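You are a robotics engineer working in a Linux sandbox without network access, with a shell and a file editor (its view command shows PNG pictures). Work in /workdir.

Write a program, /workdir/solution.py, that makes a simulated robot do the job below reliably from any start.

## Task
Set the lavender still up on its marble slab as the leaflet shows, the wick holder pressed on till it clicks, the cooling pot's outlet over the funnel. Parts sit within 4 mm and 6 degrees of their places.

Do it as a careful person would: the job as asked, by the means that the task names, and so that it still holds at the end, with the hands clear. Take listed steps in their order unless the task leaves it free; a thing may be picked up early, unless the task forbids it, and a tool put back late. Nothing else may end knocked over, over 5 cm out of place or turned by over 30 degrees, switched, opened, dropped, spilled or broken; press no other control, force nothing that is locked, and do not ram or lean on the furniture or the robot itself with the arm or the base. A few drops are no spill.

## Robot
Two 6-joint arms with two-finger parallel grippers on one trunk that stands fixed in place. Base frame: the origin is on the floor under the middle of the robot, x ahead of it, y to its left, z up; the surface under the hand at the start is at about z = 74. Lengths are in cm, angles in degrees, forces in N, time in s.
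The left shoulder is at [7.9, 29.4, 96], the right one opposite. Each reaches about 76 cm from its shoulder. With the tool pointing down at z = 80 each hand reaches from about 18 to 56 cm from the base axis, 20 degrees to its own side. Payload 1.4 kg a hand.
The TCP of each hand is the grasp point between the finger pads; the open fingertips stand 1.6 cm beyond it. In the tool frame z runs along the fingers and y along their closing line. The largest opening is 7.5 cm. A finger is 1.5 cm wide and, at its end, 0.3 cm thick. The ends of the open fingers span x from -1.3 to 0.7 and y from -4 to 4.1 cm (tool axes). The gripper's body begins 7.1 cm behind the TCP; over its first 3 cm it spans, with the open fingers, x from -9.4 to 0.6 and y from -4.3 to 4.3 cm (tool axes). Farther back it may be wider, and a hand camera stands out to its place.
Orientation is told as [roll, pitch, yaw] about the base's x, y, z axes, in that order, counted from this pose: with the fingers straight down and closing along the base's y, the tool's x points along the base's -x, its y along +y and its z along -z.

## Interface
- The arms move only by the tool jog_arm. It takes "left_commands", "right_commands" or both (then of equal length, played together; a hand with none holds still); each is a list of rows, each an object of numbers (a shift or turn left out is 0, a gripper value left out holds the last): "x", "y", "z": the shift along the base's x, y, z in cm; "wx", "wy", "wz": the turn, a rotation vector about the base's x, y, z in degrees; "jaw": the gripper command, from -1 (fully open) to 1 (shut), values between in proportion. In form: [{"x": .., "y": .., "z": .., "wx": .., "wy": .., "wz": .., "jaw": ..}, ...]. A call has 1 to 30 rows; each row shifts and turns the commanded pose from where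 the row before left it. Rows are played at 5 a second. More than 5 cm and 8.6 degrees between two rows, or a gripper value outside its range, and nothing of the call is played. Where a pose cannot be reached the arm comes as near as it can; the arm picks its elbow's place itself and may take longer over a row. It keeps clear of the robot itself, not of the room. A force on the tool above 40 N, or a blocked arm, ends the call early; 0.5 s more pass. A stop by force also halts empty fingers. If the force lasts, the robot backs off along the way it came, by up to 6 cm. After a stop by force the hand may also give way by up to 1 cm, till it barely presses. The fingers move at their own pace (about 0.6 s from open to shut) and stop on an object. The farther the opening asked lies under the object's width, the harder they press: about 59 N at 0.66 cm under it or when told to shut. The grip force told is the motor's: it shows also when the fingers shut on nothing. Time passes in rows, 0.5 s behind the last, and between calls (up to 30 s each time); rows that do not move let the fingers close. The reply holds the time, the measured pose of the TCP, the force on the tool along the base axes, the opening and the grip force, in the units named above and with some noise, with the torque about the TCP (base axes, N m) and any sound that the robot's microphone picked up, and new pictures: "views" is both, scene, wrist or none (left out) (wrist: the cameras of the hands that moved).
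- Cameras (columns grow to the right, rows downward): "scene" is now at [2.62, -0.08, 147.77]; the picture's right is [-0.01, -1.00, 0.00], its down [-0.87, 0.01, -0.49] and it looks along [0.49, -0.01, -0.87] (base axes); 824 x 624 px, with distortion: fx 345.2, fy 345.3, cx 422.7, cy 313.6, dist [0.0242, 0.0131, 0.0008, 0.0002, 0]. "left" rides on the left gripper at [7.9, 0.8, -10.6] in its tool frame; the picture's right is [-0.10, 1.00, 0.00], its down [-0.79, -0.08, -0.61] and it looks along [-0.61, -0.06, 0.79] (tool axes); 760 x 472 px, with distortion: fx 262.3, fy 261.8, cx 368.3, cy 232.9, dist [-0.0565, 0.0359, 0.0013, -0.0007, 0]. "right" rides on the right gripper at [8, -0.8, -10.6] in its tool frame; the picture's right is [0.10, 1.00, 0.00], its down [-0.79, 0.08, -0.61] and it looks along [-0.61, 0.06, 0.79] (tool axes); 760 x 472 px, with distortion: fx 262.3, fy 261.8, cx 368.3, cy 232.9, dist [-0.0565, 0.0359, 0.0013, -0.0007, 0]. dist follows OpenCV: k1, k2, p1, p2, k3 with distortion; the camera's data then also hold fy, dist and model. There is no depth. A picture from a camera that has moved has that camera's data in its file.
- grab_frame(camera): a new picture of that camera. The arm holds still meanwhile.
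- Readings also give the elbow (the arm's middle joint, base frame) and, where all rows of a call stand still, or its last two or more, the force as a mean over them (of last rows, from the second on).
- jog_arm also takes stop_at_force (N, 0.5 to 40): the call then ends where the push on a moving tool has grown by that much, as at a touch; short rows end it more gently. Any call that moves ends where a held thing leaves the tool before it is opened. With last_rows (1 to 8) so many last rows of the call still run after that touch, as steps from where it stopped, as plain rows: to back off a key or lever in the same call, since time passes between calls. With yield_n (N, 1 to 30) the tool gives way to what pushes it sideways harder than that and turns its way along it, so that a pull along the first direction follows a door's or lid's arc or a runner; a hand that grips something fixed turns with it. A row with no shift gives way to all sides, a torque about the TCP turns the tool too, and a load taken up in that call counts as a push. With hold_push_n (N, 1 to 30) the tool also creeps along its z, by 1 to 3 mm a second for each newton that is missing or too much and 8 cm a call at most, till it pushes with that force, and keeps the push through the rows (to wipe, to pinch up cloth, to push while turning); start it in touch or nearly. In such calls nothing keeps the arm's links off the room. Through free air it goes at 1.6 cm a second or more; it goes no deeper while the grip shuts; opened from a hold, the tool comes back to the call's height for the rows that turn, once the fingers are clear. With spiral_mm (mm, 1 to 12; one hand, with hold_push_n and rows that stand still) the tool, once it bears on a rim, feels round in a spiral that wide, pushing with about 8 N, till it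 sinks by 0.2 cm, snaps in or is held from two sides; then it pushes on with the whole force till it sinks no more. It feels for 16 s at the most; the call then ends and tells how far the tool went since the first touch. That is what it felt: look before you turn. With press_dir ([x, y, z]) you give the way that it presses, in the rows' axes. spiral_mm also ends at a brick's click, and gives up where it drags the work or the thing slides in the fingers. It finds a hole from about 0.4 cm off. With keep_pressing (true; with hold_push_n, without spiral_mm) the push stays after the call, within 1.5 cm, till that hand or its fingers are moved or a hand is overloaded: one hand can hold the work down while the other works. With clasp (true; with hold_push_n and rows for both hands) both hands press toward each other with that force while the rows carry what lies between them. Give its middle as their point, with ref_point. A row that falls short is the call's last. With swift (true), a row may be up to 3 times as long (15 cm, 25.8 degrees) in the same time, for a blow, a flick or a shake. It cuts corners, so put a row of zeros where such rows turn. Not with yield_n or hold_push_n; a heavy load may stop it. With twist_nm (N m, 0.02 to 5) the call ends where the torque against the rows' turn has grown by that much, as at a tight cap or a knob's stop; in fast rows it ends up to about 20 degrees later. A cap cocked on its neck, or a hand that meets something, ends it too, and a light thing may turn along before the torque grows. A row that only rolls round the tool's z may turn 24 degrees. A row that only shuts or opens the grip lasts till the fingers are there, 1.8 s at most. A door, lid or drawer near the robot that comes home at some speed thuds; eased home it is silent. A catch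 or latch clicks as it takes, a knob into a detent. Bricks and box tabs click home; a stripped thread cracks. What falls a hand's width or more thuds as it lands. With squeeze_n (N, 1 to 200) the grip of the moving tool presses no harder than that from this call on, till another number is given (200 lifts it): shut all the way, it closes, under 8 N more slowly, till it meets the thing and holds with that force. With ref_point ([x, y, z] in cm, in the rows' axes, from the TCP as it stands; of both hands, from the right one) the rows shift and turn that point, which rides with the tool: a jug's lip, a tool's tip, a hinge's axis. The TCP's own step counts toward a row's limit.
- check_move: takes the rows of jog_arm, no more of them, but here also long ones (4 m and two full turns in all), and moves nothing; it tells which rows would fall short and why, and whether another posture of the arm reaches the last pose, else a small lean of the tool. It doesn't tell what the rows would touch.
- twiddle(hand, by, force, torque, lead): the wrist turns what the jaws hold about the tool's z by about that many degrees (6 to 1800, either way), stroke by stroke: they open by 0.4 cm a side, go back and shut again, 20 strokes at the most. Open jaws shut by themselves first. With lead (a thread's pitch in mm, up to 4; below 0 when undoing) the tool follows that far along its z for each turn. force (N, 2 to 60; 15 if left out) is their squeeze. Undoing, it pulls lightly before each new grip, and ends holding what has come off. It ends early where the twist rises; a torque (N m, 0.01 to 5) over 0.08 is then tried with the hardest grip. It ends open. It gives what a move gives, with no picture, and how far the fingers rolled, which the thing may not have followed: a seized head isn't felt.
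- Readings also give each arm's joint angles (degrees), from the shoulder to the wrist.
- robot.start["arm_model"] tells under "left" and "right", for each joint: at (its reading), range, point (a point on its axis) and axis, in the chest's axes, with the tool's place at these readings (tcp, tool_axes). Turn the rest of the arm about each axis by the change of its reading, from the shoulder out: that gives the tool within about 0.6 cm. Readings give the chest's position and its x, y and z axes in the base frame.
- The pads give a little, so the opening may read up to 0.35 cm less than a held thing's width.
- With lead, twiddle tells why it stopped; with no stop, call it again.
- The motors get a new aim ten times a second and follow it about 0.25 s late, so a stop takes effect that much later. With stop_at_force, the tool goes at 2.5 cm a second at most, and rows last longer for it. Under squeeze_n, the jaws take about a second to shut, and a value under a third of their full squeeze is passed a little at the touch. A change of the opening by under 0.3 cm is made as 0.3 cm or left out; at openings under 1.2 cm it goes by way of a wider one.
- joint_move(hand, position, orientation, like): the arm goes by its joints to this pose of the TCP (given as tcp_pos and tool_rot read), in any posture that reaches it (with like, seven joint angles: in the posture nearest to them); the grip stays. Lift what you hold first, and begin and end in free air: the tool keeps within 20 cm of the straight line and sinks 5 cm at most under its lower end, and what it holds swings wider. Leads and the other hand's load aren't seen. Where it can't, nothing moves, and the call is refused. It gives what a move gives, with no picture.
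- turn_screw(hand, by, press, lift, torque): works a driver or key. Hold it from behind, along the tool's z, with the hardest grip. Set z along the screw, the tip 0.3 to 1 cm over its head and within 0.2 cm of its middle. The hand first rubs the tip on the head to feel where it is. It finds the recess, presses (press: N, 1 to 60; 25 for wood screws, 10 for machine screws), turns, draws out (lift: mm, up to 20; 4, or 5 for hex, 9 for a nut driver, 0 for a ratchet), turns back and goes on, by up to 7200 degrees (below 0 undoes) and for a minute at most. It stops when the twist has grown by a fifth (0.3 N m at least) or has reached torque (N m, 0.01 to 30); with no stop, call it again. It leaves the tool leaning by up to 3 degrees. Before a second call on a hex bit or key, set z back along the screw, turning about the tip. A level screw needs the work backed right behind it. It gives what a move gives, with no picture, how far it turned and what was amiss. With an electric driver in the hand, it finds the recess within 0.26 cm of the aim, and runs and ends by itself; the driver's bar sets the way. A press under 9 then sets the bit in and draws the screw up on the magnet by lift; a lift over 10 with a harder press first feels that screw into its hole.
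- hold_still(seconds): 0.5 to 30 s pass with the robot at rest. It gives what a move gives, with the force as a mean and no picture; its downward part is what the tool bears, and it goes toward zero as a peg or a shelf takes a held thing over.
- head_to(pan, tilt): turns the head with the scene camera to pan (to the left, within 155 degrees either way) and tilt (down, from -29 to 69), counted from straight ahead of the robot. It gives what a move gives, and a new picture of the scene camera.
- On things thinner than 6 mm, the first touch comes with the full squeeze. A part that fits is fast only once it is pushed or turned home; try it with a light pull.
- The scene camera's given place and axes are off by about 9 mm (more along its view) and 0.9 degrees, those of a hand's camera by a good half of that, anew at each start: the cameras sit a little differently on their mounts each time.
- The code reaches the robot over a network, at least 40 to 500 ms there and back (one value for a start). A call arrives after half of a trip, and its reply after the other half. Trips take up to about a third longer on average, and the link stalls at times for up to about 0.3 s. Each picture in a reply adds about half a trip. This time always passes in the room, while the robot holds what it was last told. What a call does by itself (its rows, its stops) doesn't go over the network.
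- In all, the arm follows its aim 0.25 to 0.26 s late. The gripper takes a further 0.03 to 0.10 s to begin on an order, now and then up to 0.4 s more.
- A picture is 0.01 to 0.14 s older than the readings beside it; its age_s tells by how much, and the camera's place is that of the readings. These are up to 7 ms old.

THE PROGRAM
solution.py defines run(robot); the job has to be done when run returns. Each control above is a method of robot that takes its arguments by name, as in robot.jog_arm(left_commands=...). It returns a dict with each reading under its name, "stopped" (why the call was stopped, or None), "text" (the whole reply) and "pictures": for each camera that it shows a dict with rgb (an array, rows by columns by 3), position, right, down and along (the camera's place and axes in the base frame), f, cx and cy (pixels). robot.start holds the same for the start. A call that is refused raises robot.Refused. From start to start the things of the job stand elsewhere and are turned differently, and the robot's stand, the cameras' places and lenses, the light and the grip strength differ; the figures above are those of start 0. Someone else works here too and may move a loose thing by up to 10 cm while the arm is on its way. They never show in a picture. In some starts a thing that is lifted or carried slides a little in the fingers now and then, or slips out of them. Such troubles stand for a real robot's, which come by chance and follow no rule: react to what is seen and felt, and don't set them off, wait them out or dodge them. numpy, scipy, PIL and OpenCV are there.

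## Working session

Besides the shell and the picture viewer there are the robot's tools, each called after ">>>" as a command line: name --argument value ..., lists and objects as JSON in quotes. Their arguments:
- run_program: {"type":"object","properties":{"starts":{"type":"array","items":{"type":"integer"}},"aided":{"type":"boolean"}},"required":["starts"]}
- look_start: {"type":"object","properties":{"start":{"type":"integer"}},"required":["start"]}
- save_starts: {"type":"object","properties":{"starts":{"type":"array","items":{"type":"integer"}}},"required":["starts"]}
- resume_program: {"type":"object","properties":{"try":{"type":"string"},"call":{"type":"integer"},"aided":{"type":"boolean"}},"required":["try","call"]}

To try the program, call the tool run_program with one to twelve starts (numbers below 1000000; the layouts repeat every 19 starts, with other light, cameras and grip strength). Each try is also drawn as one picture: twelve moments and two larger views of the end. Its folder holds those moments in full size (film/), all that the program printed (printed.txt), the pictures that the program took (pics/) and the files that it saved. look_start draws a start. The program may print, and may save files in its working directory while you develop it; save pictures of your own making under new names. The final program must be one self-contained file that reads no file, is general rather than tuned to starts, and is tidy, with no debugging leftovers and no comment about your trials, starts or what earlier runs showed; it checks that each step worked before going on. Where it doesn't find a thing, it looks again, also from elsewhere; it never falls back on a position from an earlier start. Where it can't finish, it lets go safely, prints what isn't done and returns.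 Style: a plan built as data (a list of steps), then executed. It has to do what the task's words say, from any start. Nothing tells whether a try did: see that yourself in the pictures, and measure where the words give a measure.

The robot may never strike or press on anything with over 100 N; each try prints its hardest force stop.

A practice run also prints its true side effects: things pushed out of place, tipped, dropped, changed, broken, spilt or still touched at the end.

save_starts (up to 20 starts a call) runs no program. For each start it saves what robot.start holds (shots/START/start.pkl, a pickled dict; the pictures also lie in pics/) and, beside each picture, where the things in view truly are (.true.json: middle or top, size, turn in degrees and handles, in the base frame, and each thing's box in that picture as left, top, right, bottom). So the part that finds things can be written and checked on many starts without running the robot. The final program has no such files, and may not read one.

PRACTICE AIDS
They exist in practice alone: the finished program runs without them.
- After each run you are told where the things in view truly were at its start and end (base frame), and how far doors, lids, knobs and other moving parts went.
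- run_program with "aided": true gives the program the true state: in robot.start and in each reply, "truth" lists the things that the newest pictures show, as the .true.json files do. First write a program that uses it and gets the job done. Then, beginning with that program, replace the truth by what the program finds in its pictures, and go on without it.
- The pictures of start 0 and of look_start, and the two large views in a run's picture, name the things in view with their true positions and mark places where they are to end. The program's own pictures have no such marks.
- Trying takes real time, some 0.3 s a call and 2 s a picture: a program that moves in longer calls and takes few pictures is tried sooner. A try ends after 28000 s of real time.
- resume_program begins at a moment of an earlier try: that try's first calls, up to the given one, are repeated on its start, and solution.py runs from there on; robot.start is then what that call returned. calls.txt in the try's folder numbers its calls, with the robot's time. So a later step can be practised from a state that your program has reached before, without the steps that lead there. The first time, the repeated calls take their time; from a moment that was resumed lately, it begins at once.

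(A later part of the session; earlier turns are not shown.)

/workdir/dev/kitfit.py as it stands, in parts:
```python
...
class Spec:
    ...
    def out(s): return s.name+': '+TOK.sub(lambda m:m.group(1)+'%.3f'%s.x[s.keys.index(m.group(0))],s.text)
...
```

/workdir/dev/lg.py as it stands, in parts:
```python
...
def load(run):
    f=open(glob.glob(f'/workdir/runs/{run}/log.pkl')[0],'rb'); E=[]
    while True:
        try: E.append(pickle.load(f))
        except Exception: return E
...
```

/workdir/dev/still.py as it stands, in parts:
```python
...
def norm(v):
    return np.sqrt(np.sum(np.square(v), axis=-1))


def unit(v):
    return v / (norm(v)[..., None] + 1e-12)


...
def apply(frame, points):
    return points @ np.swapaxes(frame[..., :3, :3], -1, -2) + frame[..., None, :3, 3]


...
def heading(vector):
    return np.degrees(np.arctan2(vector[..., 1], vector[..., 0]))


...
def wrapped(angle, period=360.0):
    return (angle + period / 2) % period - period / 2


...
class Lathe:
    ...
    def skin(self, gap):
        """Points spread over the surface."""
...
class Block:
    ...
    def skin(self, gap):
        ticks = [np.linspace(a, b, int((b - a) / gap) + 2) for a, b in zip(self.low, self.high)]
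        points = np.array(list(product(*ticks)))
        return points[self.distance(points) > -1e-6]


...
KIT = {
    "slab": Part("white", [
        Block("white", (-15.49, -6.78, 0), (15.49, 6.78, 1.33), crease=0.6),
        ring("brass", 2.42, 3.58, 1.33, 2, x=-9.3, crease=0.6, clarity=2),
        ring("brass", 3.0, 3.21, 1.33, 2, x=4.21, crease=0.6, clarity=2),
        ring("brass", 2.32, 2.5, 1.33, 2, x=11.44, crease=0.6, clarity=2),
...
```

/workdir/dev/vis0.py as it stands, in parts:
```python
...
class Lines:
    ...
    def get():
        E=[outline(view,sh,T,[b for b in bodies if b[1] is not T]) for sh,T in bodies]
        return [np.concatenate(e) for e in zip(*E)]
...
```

```bash
cd /workdir/dev && export OMP_NUM_THREADS=1 OPENBLAS_NUM_THREADS=1; cat > tr.py <<'E'
"""changes of the truth over a run"""
from lg import *
E=load(sys.argv[1]); last={}; names=sys.argv[2:]
for e in E:
    if e[0]=='plan': t=e[3]
    if e[0]=='print': print(e[1],e[3][:90])
    if e[0]=='see':
        for a,T in e[9].items():
            if names and a not in names: continue
            v=(np.array(T['centre']),T['yaw'],T.get('tilt',0))
            if a in last and (a!=e[2] or names) and (norm(v[0]-last[a][0][0])>.25 or abs(v[2]-last[a][0][2])>2 or abs(wrapped(v[1]-last[a][0][1]))>3): print(f'{last[a][1]}..{e[1]} during {e[2]}: {a}',*last[a][0],'->',*v)
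            last[a]=(v,e[1])
E
python tr.py 029_start49; python tr.py 029_start45 pipe "pipe rest"; python lg.py 029_start45 244 262 | cut -c1-230
```

```text
195 Trouble with the pedestal: stopped in row 6 (right hand): the held thing left the tool; th
194..200 during pedestal: thermometer [ 35.3 -30.   75.1] -38.0 0 -> [ 34.  -28.9  75. ] -83.0 42
265..268 during pipe: pipe rest [ 55.7 -37.5  77.2] -86.0 0 -> [ 55.5 -37.   77.2] -91.0 0
281 Trouble with the thermometer: the thermometer is not where it should be.
288 Trouble with the thermometer: the thermometer is not where it should be.
295 Trouble with the thermometer: the thermometer is not where it should be.
302 Trouble with the thermometer: the thermometer is not where it should be.
309 Trouble with the thermometer: the thermometer is not where it should be.
316 Trouble with the thermometer: the thermometer is not where it should be.
323 Trouble with the thermometer: the thermometer is not where it should be.
330 Trouble with the thermometer: the thermometer stands elsewhere than it seemed.
330 Stopped: the thermometer does not get to its place.
334 Not done: thermometer onto pipe.
254 Trouble with the pipe: stopped in row 8 (right hand): the held thing left the tool; the co
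251..259 during pipe: pipe [ 57.5 -42.9  79.4] -91.0 0 -> [ 53.1 -41.5  76.8] -117.0 98
261 Trouble with the pipe: the pipe is not where it should be.
268 Trouble with the pipe: the pipe is not where it should be.
275 Trouble with the pipe: the pipe is not where it should be.
282 Trouble with the pipe: the pipe is not where it should be.
289 Trouble with the pipe: the pipe is not where it should be.
296 Trouble with the pipe: the pipe is not where it should be.
303 Trouble with the pipe: the pipe is not where it should be.
303 Stopped: the pipe does not get to its place.
307 Not done: pipe onto dome, thermometer onto pipe.
244 t539 r1824 attempt/place/lower/sink/glide 5r  [40.15 -5.08 93.48] F [-0.  0.  0.] w 2.21 
245 t540 r1828 attempt/place/lower/look 1r  [40.14 -5.08 93.47] F [ 0. -1.  1.] w 2.21 
   see245 sla46 pot55 boi52 dom49 col53 tri39 fun52 the66 coi46 | true-pot [-0.9  1.8  2.5] err [ 0.07 -0.03 -0.03] tilt 1/0.2
246 t542 r1839 attempt/place/release/push 4r  [40.13 -5.06 93.41] F [ 1. -0.  4.] w 2.21 
247 t543 r1845 attempt/place/release/set_opening 1r  [40.11 -5.06 93.39] F [-1. -1.  0.] w 4.3 
248 t545 r1850 attempt/place/release/glide 7r  [40.21 -5.1  97.86] F [ 0.  0. -3.] w 4.3 
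   see248 pot54 boi53 dom43 col38 tri41 fun62 the53 coi57 | true-pot [-0.8  1.9  2.4] err [ 0.03 -0.09  0.03] tilt 0/0.2
PLAN pipe onto dome right cost 1.9 pitch 47
249 t548 r1858 attempt/pick/go/catch_up 0r  [40.21 -5.09 97.96] F [ 1. -0. -2.] w 4.3 
250 t552 r1866 attempt/pick/go/travel 19r  [ 56.95 -36.55  89.92] F [0. 2. 2.] w 3.6 
   see250 the53 pip57 | true-sla [ 18.3 -41.    4.4] err [ 0.18 -0.12 -0.02] tilt 0/0.0
251 t555 r1872 attempt/pick/glide 7r  [ 57.06 -36.81  85.95] F [0. 2. 3.] w 3.6 
   see251 pip73 the49 pip48 | true-sla [ 18.3 -41.    4.4] err [ 0.11 -0.12 -0.02] tilt 0/0.0
252 t557 r1877 attempt/pick/glide 4r  [ 56.99 -36.84  85.29] F [-0. -0.  2.] w 3.6 
253 t558 r1879 attempt/pick/set_opening 1r {'squeeze_n': 60.0} [ 57.03 -36.86  85.29] F [-1.  0.  2.] w 1.49 
254 t560 r1887 attempt/pick/glide 8r  [ 57.51 -36.84  90.58] F [1. 1. 1.] w 0.0 stopped in row 8 (right hand): the held thing left the tool; the commanded pose is now the measured one
PRINT Trouble with the pipe: stopped in row 8 (right hand): the held thing left the tool; the commanded pose is now the measured one.
255 t562 r1888 attempt/recover/withdraw/set_opening 1r  [ 57.51 -36.86  90.58] F [-1.  1. -0.] w 3.6 
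256 t564 r1893 attempt/recover/withdraw/glide 11r  [ 57.47 -36.83 101.77] F [ 1.  0. -2.] w 3.6 
257 t565 r1894 attempt/find/search_from_head/park/go/catch_up 0r  [ 57.5  -36.82 101.87] F [ 3. -1. -1.] w 3.6 
258 t568 r1899 attempt/find/search_from_head/park/go/travel 12r  [ 25.15 -47.95  99.96] F [ 4. -3.  1.] w 3.6 
259 t569 r1902 attempt/find/search_from_head 0r  [ 25.03 -47.99 100.  ] F [ 3. -2.  1.] w 3.6 
   see259 lea60 sla56 pip83 pip30 pot47 coi69 boi62 dom57 fla44 fun49 the49 | true-sla [ 13.9 -39.6   1.8] err [ 0.66 -1.39  2.56] tilt 98/0.0
PLAN pipe onto dome right cost 1.9 pitch 47
260 t573 r1910 attempt/pick/go/catch_up 0r  [ 24.95 -47.94  99.99] F [ 2. -2.  1.] w 3.6 
261 t576 r1916 attempt/pick/go/travel 13r  [ 53.29 -36.89  89.98] F [ 1. -1.  2.] w 3.6 
   see261 pip69 the50 pip8 | true-sla [ 13.9 -39.6   1.8] err [ 0.65 -1.39  2.56] tilt 98/0.0
PRINT Trouble with the pipe: the pipe is not where it should be.
262 t577 r1919 attempt/recover/withdraw/set_opening 1r  [ 53.29 -36.87  89.95] F [-0. -1.  3.] w 3.6 
```

```bash
cd /workdir/dev && export OMP_NUM_THREADS=1 OPENBLAS_NUM_THREADS=1; python lg.py 029_start49 190 204 | cut -c1-230; python lg.py 029_start49 262 290 | grep -v "^[0-9]" | cut -c1-200; python sv.py 029_start45:251w,259,261wn 029_start49:194w,281w,288w
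```

```text
190 t438 r1370 attempt/pick/glide 8r  [ 31.38 -47.79  82.22] F [0. 0. 3.] w 7.49 
   see190 ped74 | true-sla [-12.  -40.9   2.5] err [-0.69 -0.44  0.  ] tilt 0/0.0
191 t440 r1374 attempt/pick/glide 4r  [ 31.53 -47.69  81.47] F [-0.  0.  2.] w 7.49 
192 t442 r1375 attempt/pick/trim 3r  [ 31.58 -47.38  81.47] F [-0. -0. -0.] w 7.49 
193 t443 r1379 attempt/pick/set_opening 1r {'squeeze_n': 60.0} [ 31.59 -47.34  81.46] F [ 1. -0.  2.] w 5.52 
194 t446 r1385 attempt/pick/glide 7r  [ 31.7  -47.37  86.14] F [-0.  1. -4.] w 5.52 
   load 0.84
   see194 ped65 | true-sla [-11.8 -40.9   7. ] err [-0.82 -0.57  0.14] tilt 0/0.6
195 t448 r1394 attempt/place/carry/go/travel 22r  [ 45.67 -33.1   95.04] F [-0. -0. -2.] w 0.0 stopped in row 6 (right hand): the held thing left the tool; the commanded pose is now the measured one
PRINT Trouble with the pedestal: stopped in row 6 (right hand): the held thing left the tool; the commanded pose is now the measured one.
196 t450 r1396 attempt/recover/withdraw/set_opening 1r  [ 45.62 -33.15  94.94] F [ 1.  0. -0.] w 7.49 
197 t453 r1401 attempt/recover/withdraw/glide 11r  [ 45.66 -33.04 105.97] F [-4.  1. -3.] w 7.49 
198 t454 r1402 attempt/find/search_from_head/park/go/catch_up 0r  [ 45.63 -33.09 105.97] F [-4. -0. -4.] w 7.49 
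199 t456 r1406 attempt/find/search_from_head/park/go/travel 10r  [ 25.06 -48.23  99.96] F [1. 1. 1.] w 7.49 
200 t457 r1409 attempt/find/search_from_head 0r  [ 25.05 -48.22  99.95] F [0. 0. 1.] w 7.49 
   see200 lea64/10 sla52 pip73 pip53 pot54 boi79 tri46 coi49 col30 dom61 ped58 fla56 fun63 the16 | true-sla [ -6.  -29.    1.8] err [-0.41 -0.04 -0.01] tilt 90/90.0
PLAN pedestal onto slab right cost 2.6 pitch 52
201 t463 r1420 attempt/pick/go/catch_up 0r  [ 24.87 -48.06  99.77] F [ 0. -0.  2.] w 7.49 
202 t469 r1430 attempt/pick/go/travel 28r  [ 34.66 -31.6   82.06] F [ 0. -0.  3.] w 7.49 
   see202 pip62 pot56 the27 ped55 | true-sla [ -6.  -29.    1.8] err [-0.35 -0.02 -0.11] tilt 90/91.0
203 t472 r1437 attempt/pick/glide 7r  [ 34.55 -31.37  78.13] F [ 0. -0.  2.] w 7.49 
   see203 pot59 the13 ped45 | true-sla [ -6.  -29.    1.8] err [-0.35 -0.   -0.1 ] tilt 90/90.7
204 t474 r1441 attempt/pick/glide 4r  [ 34.57 -31.5   77.46] F [-2. -1.  3.] w 7.49 
   see262 pot66 boi57 col44 dom53 coi64 | true-pot [1.9 0.9 2.4] err [-0.1  -0.13  0.02] tilt 0/0.1
PLAN pipe onto dome right cost 3.8 pitch 54
   see264 sla55 pot44 coi70 boi46 tri49 ped60 col39 fla46 fun45 pip63 | true-sla [ 14.9 -31.7   4.4] err [-0.38 -0.23 -0.03] tilt 0/0.0
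   see265 pip71 sla58 pot62 coi69 boi49 tri52 ped62 col40 fla55 fun46 pip59 | true-sla [ 14.9 -31.7   4.4] err [-0.4  -0.24 -0.03] tilt 0/0.0
   load 0.75
   see268 sla54 pot46 coi62 boi47 tri52 ped63 col39 dom62 fla38 fun49 pip43 | true-sla [ 14.5 -31.6   8.2] err [-1.13 -0.27 -0.02] tilt 4/1.9
   load 0.94
   see269 dom57 pip50 | true-dom [-5.4 -3.3  5.6] err [-0.13  0.16  0.14] tilt 3/1.5
   load 0.95
   see270 dom60 pip53 | true-dom [-5.9 -3.1  3.8] err [-0.07  0.14  0.08] tilt 2/0.3
   see276 dom55 pip53 | true-dom [-5.9 -3.1  2.3] err [-0.12  0.14  0.09] tilt 2/0.5
   see279 pip54 | true-dom [-5.9 -3.1  2.1] err [-0.12  0.12  0.05] tilt 0/0.1
PLAN thermometer onto pipe right cost 2.4 pitch 47
   see281 sla56 pip46 pot67 coi25 ped61 tri61 fla31 fun52 the20/10 | true-sla [ -9.3 -23.3   0. ] err [-0.99  0.8   0.16] tilt 42/0.0
PRINT Trouble with the thermometer: the thermometer is not where it should be.
   see286 lea59/10 sla49 pip45 pip19 pot52 coi54 boi75 tri44 col22 dom63 fla62 fun59 the47 | true-sla [ -9.3 -23.3   0. ] err [-1.    0.8   0.16] tilt 42/0.0
PLAN thermometer onto pipe right cost 2.4 pitch 47
   see288 sla57 pip42 pot69 coi13 ped54 fun32 the13/11 | true-sla [ -9.3 -23.3   0. ] err [-1.    0.8   0.16] tilt 42/0.0
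PRINT Trouble with the thermometer: the thermometer is not where it should be.
```

View /workdir/pics/a.png

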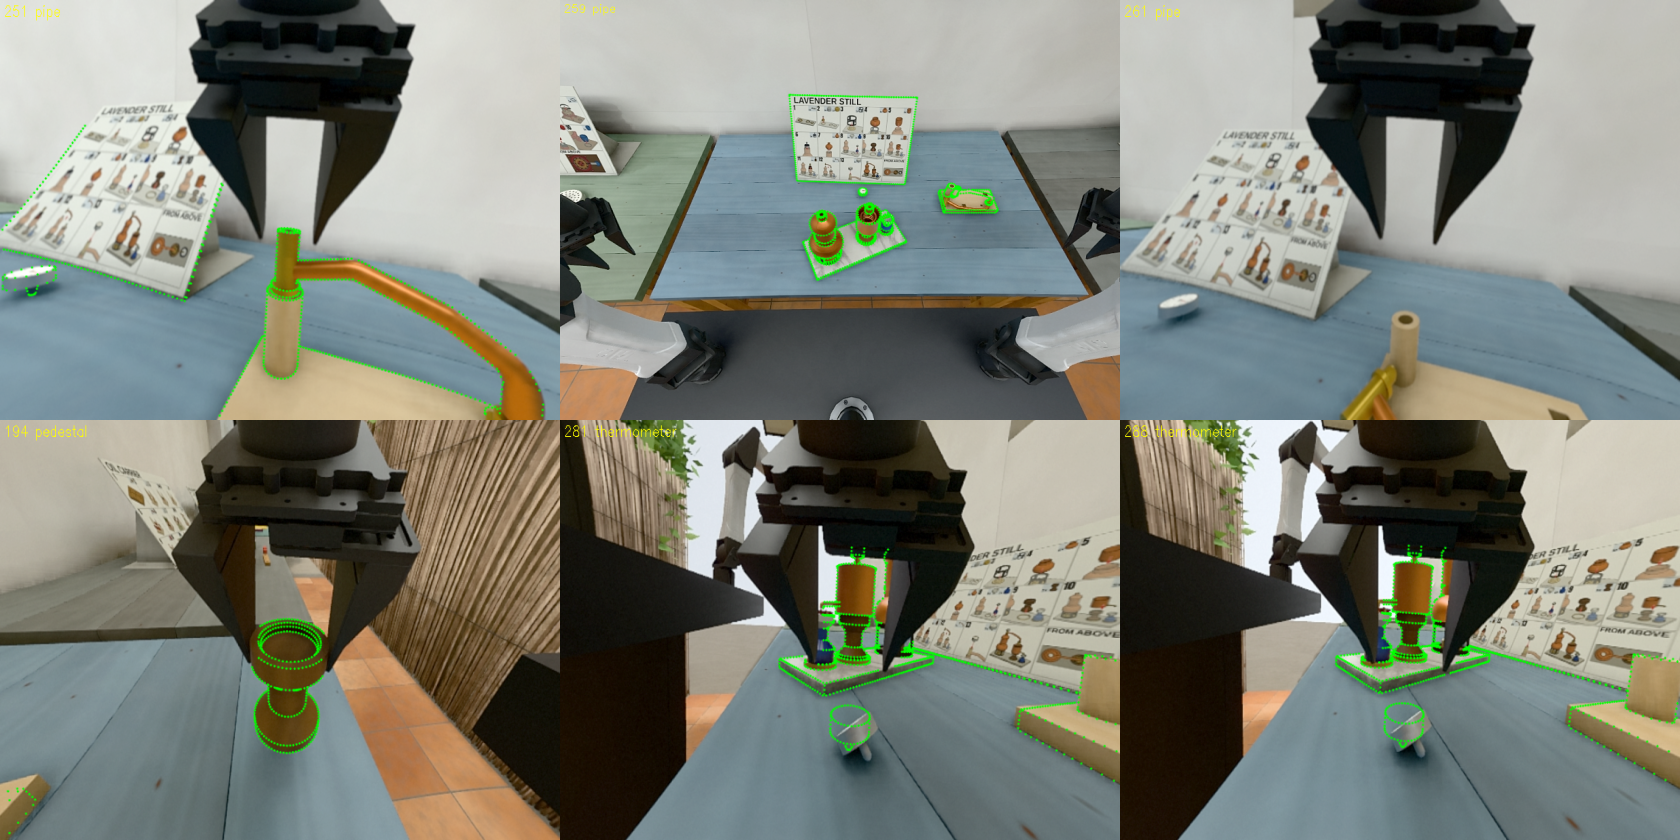

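```bash
cd /workdir/dev && export OMP_NUM_THREADS=1 OPENBLAS_NUM_THREADS=1; cat > t43.py <<'E'
from lg import *
for run in sys.argv[1:]:
    E=load(run); picks=0; out=[]
    for i,e in enumerate(E):
        if e[0]=='call' and len(e)>9:
            if 'squeeze_n' in e[4]: picks+=1; t0=e[5]['time']; h='left' if 'left_commands' in e[4] else 'right'; p0=np.array(e[5][h+'_tcp_pos'])
            if 'left the tool' in (e[5]['stopped'] or ''):
                T=next((x[9][e[2]] for x in E[i:] if x[0]=='see' and e[2] in x[9]),{}); out.append(f"{e[2]} pick#{picks} {e[9].split('attempt/')[-1]} dt {e[5]['time']-t0:.1f} moved {np.array(e[5][h+'_tcp_pos'])-p0} -> tilt {T.get('tilt')}")
    print(run,picks,*out)
E
python t43.py $(cd ../runs; ls -d 01[0-9]_*/log.pkl 020_*/log.pkl 027_*/log.pkl 029*/log.pkl | cut -d/ -f1) 2>&1 | awk '$2>0'; cat > t44.py <<'E'
from kitfit import *
from scipy.spatial import ConvexHull
for n,k in KIT.items():
    if not k.grips: continue
    P=np.vstack([apply(s.frame,s.skin(.12)) for s in k.shapes]); Q=np.vstack([apply(s.frame,s.skin(.3)) for s in k.shapes if s.clarity or n=='coil']); c=Q.mean(0); P=P[ConvexHull(P).vertices]
    rng=np.random.default_rng(0); R={}
    for _ in range(300):
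        u=unit(rng.normal(size=3))
        for it in range(400):
            d=(P-c)@u; w=np.exp(-(d-d.min())/.01); g=(w@(P-c))/w.sum(); g-=u*(g@u); u=unit(u+g*.02/k.radius*(1 if it<300 else .2))
        key=(int(round(np.degrees(np.arccos(u[2]))/4)*4),int(round(heading(-u)/10)*10) if k.period==360 and abs(u[2])<.99 else 0); R.setdefault(key,[]).append(u)
    print(n,'com',c,*[f"[{np.degrees(np.arccos(unit(np.mean(v,0))[2])):.0f},{heading(-np.mean(v,0)) if k.period==360 else 0:.0f}:{len(v)/3:.0f}%]" for key,v in sorted(R.items()) if len(v)>3])
E
python t44.py
```

```text
010_start0 3 trivet pick#3 carry_out/pick/glide dt 1.8 moved [-0.06  0.09  4.47] -> tilt None
010_start1 2
010_start3 4
010_start4 2
012_start0 14 pedestal pick#10 carry_out/pick/glide dt 3.2 moved [0.39 0.04 4.79] -> tilt 0
012_start1 8
012_start3 8
012_start4 14
013_start0 14
013_start1 14
013_start3 8
013_start5 12
019_start10 14
019_start2 9
019_start3 14
019_start5 11
020_start1 6
020_start2 12
020_start3 3
020_start5 14
027_start40 15 pot pick#11 place/carry/go/travel dt 5.1 moved [-2.61 -0.87  7.05] -> tilt 0
027_start42 16
027_start44 2
027_start48 3
029_start44 15
029_start45 14 pipe pick#14 pick/glide dt 2.4 moved [0.48 0.02 5.29] -> tilt 98
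029_start46 14
029_start47 14
029_start49 14 pedestal pick#10 place/carry/go/travel dt 5.0 moved [14.08 14.24 13.58] -> tilt 90
burner com [-0.    0.    1.28] [0,0:29%] [92,0:37%] [177,0:32%] [180,0:1%]
wick holder com [ 0.  -0.   0.8] [0,0:21%] [94,0:51%] [175,0:27%] [180,0:1%]
trivet com [-0.   0.   2.9] [0,0:23%] [90,0:3%] [90,0:53%] [180,0:21%]
boiler com [-0.   -0.    3.09] [0,0:29%] [29,0:10%] [166,0:52%] [180,0:8%]
column com [ 0.  -0.   2.8] [0,0:11%] [88,0:76%] [180,0:13%]
sieve com [ 0.   -0.    1.94] [0,0:19%] [97,0:46%] [169,0:34%]
dome com [-0.    0.    2.69] [0,0:11%] [11,0:28%] [170,0:58%] [180,0:2%]
flask com [0.   0.   2.06] [0,0:14%] [108,0:38%] [169,0:43%] [180,0:2%]
funnel com [-0.   -0.    1.95] [4,0:72%] [180,0:27%]
pedestal com [-0.    0.    3.63] [0,0:9%] [90,0:80%] [180,0:10%]
pot com [ 0.2  -0.    3.49] [0,-0:19%] [1,-20:1%] [89,-170:2%] [89,-159:2%] [89,-141:2%] [89,-131:2%] [89,-120:1%] [89,-89:2%] [89,-80:2%] [89,-71:3%] [89,-64:14%] [89,64:15%] [89,70:4%] [89,79:2%] [89,91:2%] [89,131:2%] [89,141:1%] [89,151:1%] [89,177:2%] [180,-0:10%]
coil com [ 0.   -0.    3.43] [0,0:11%] [137,0:88%]
pipe com [ 6.64 -0.    5.69] [87,-91:2%] [97,-87:9%] [97,87:11%] [98,-86:27%] [98,86:23%] [136,-71:2%] [156,50:2%]
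thermometer com [0.   0.   1.59] [4,0:40%] [86,0:32%] [180,0:29%]
```

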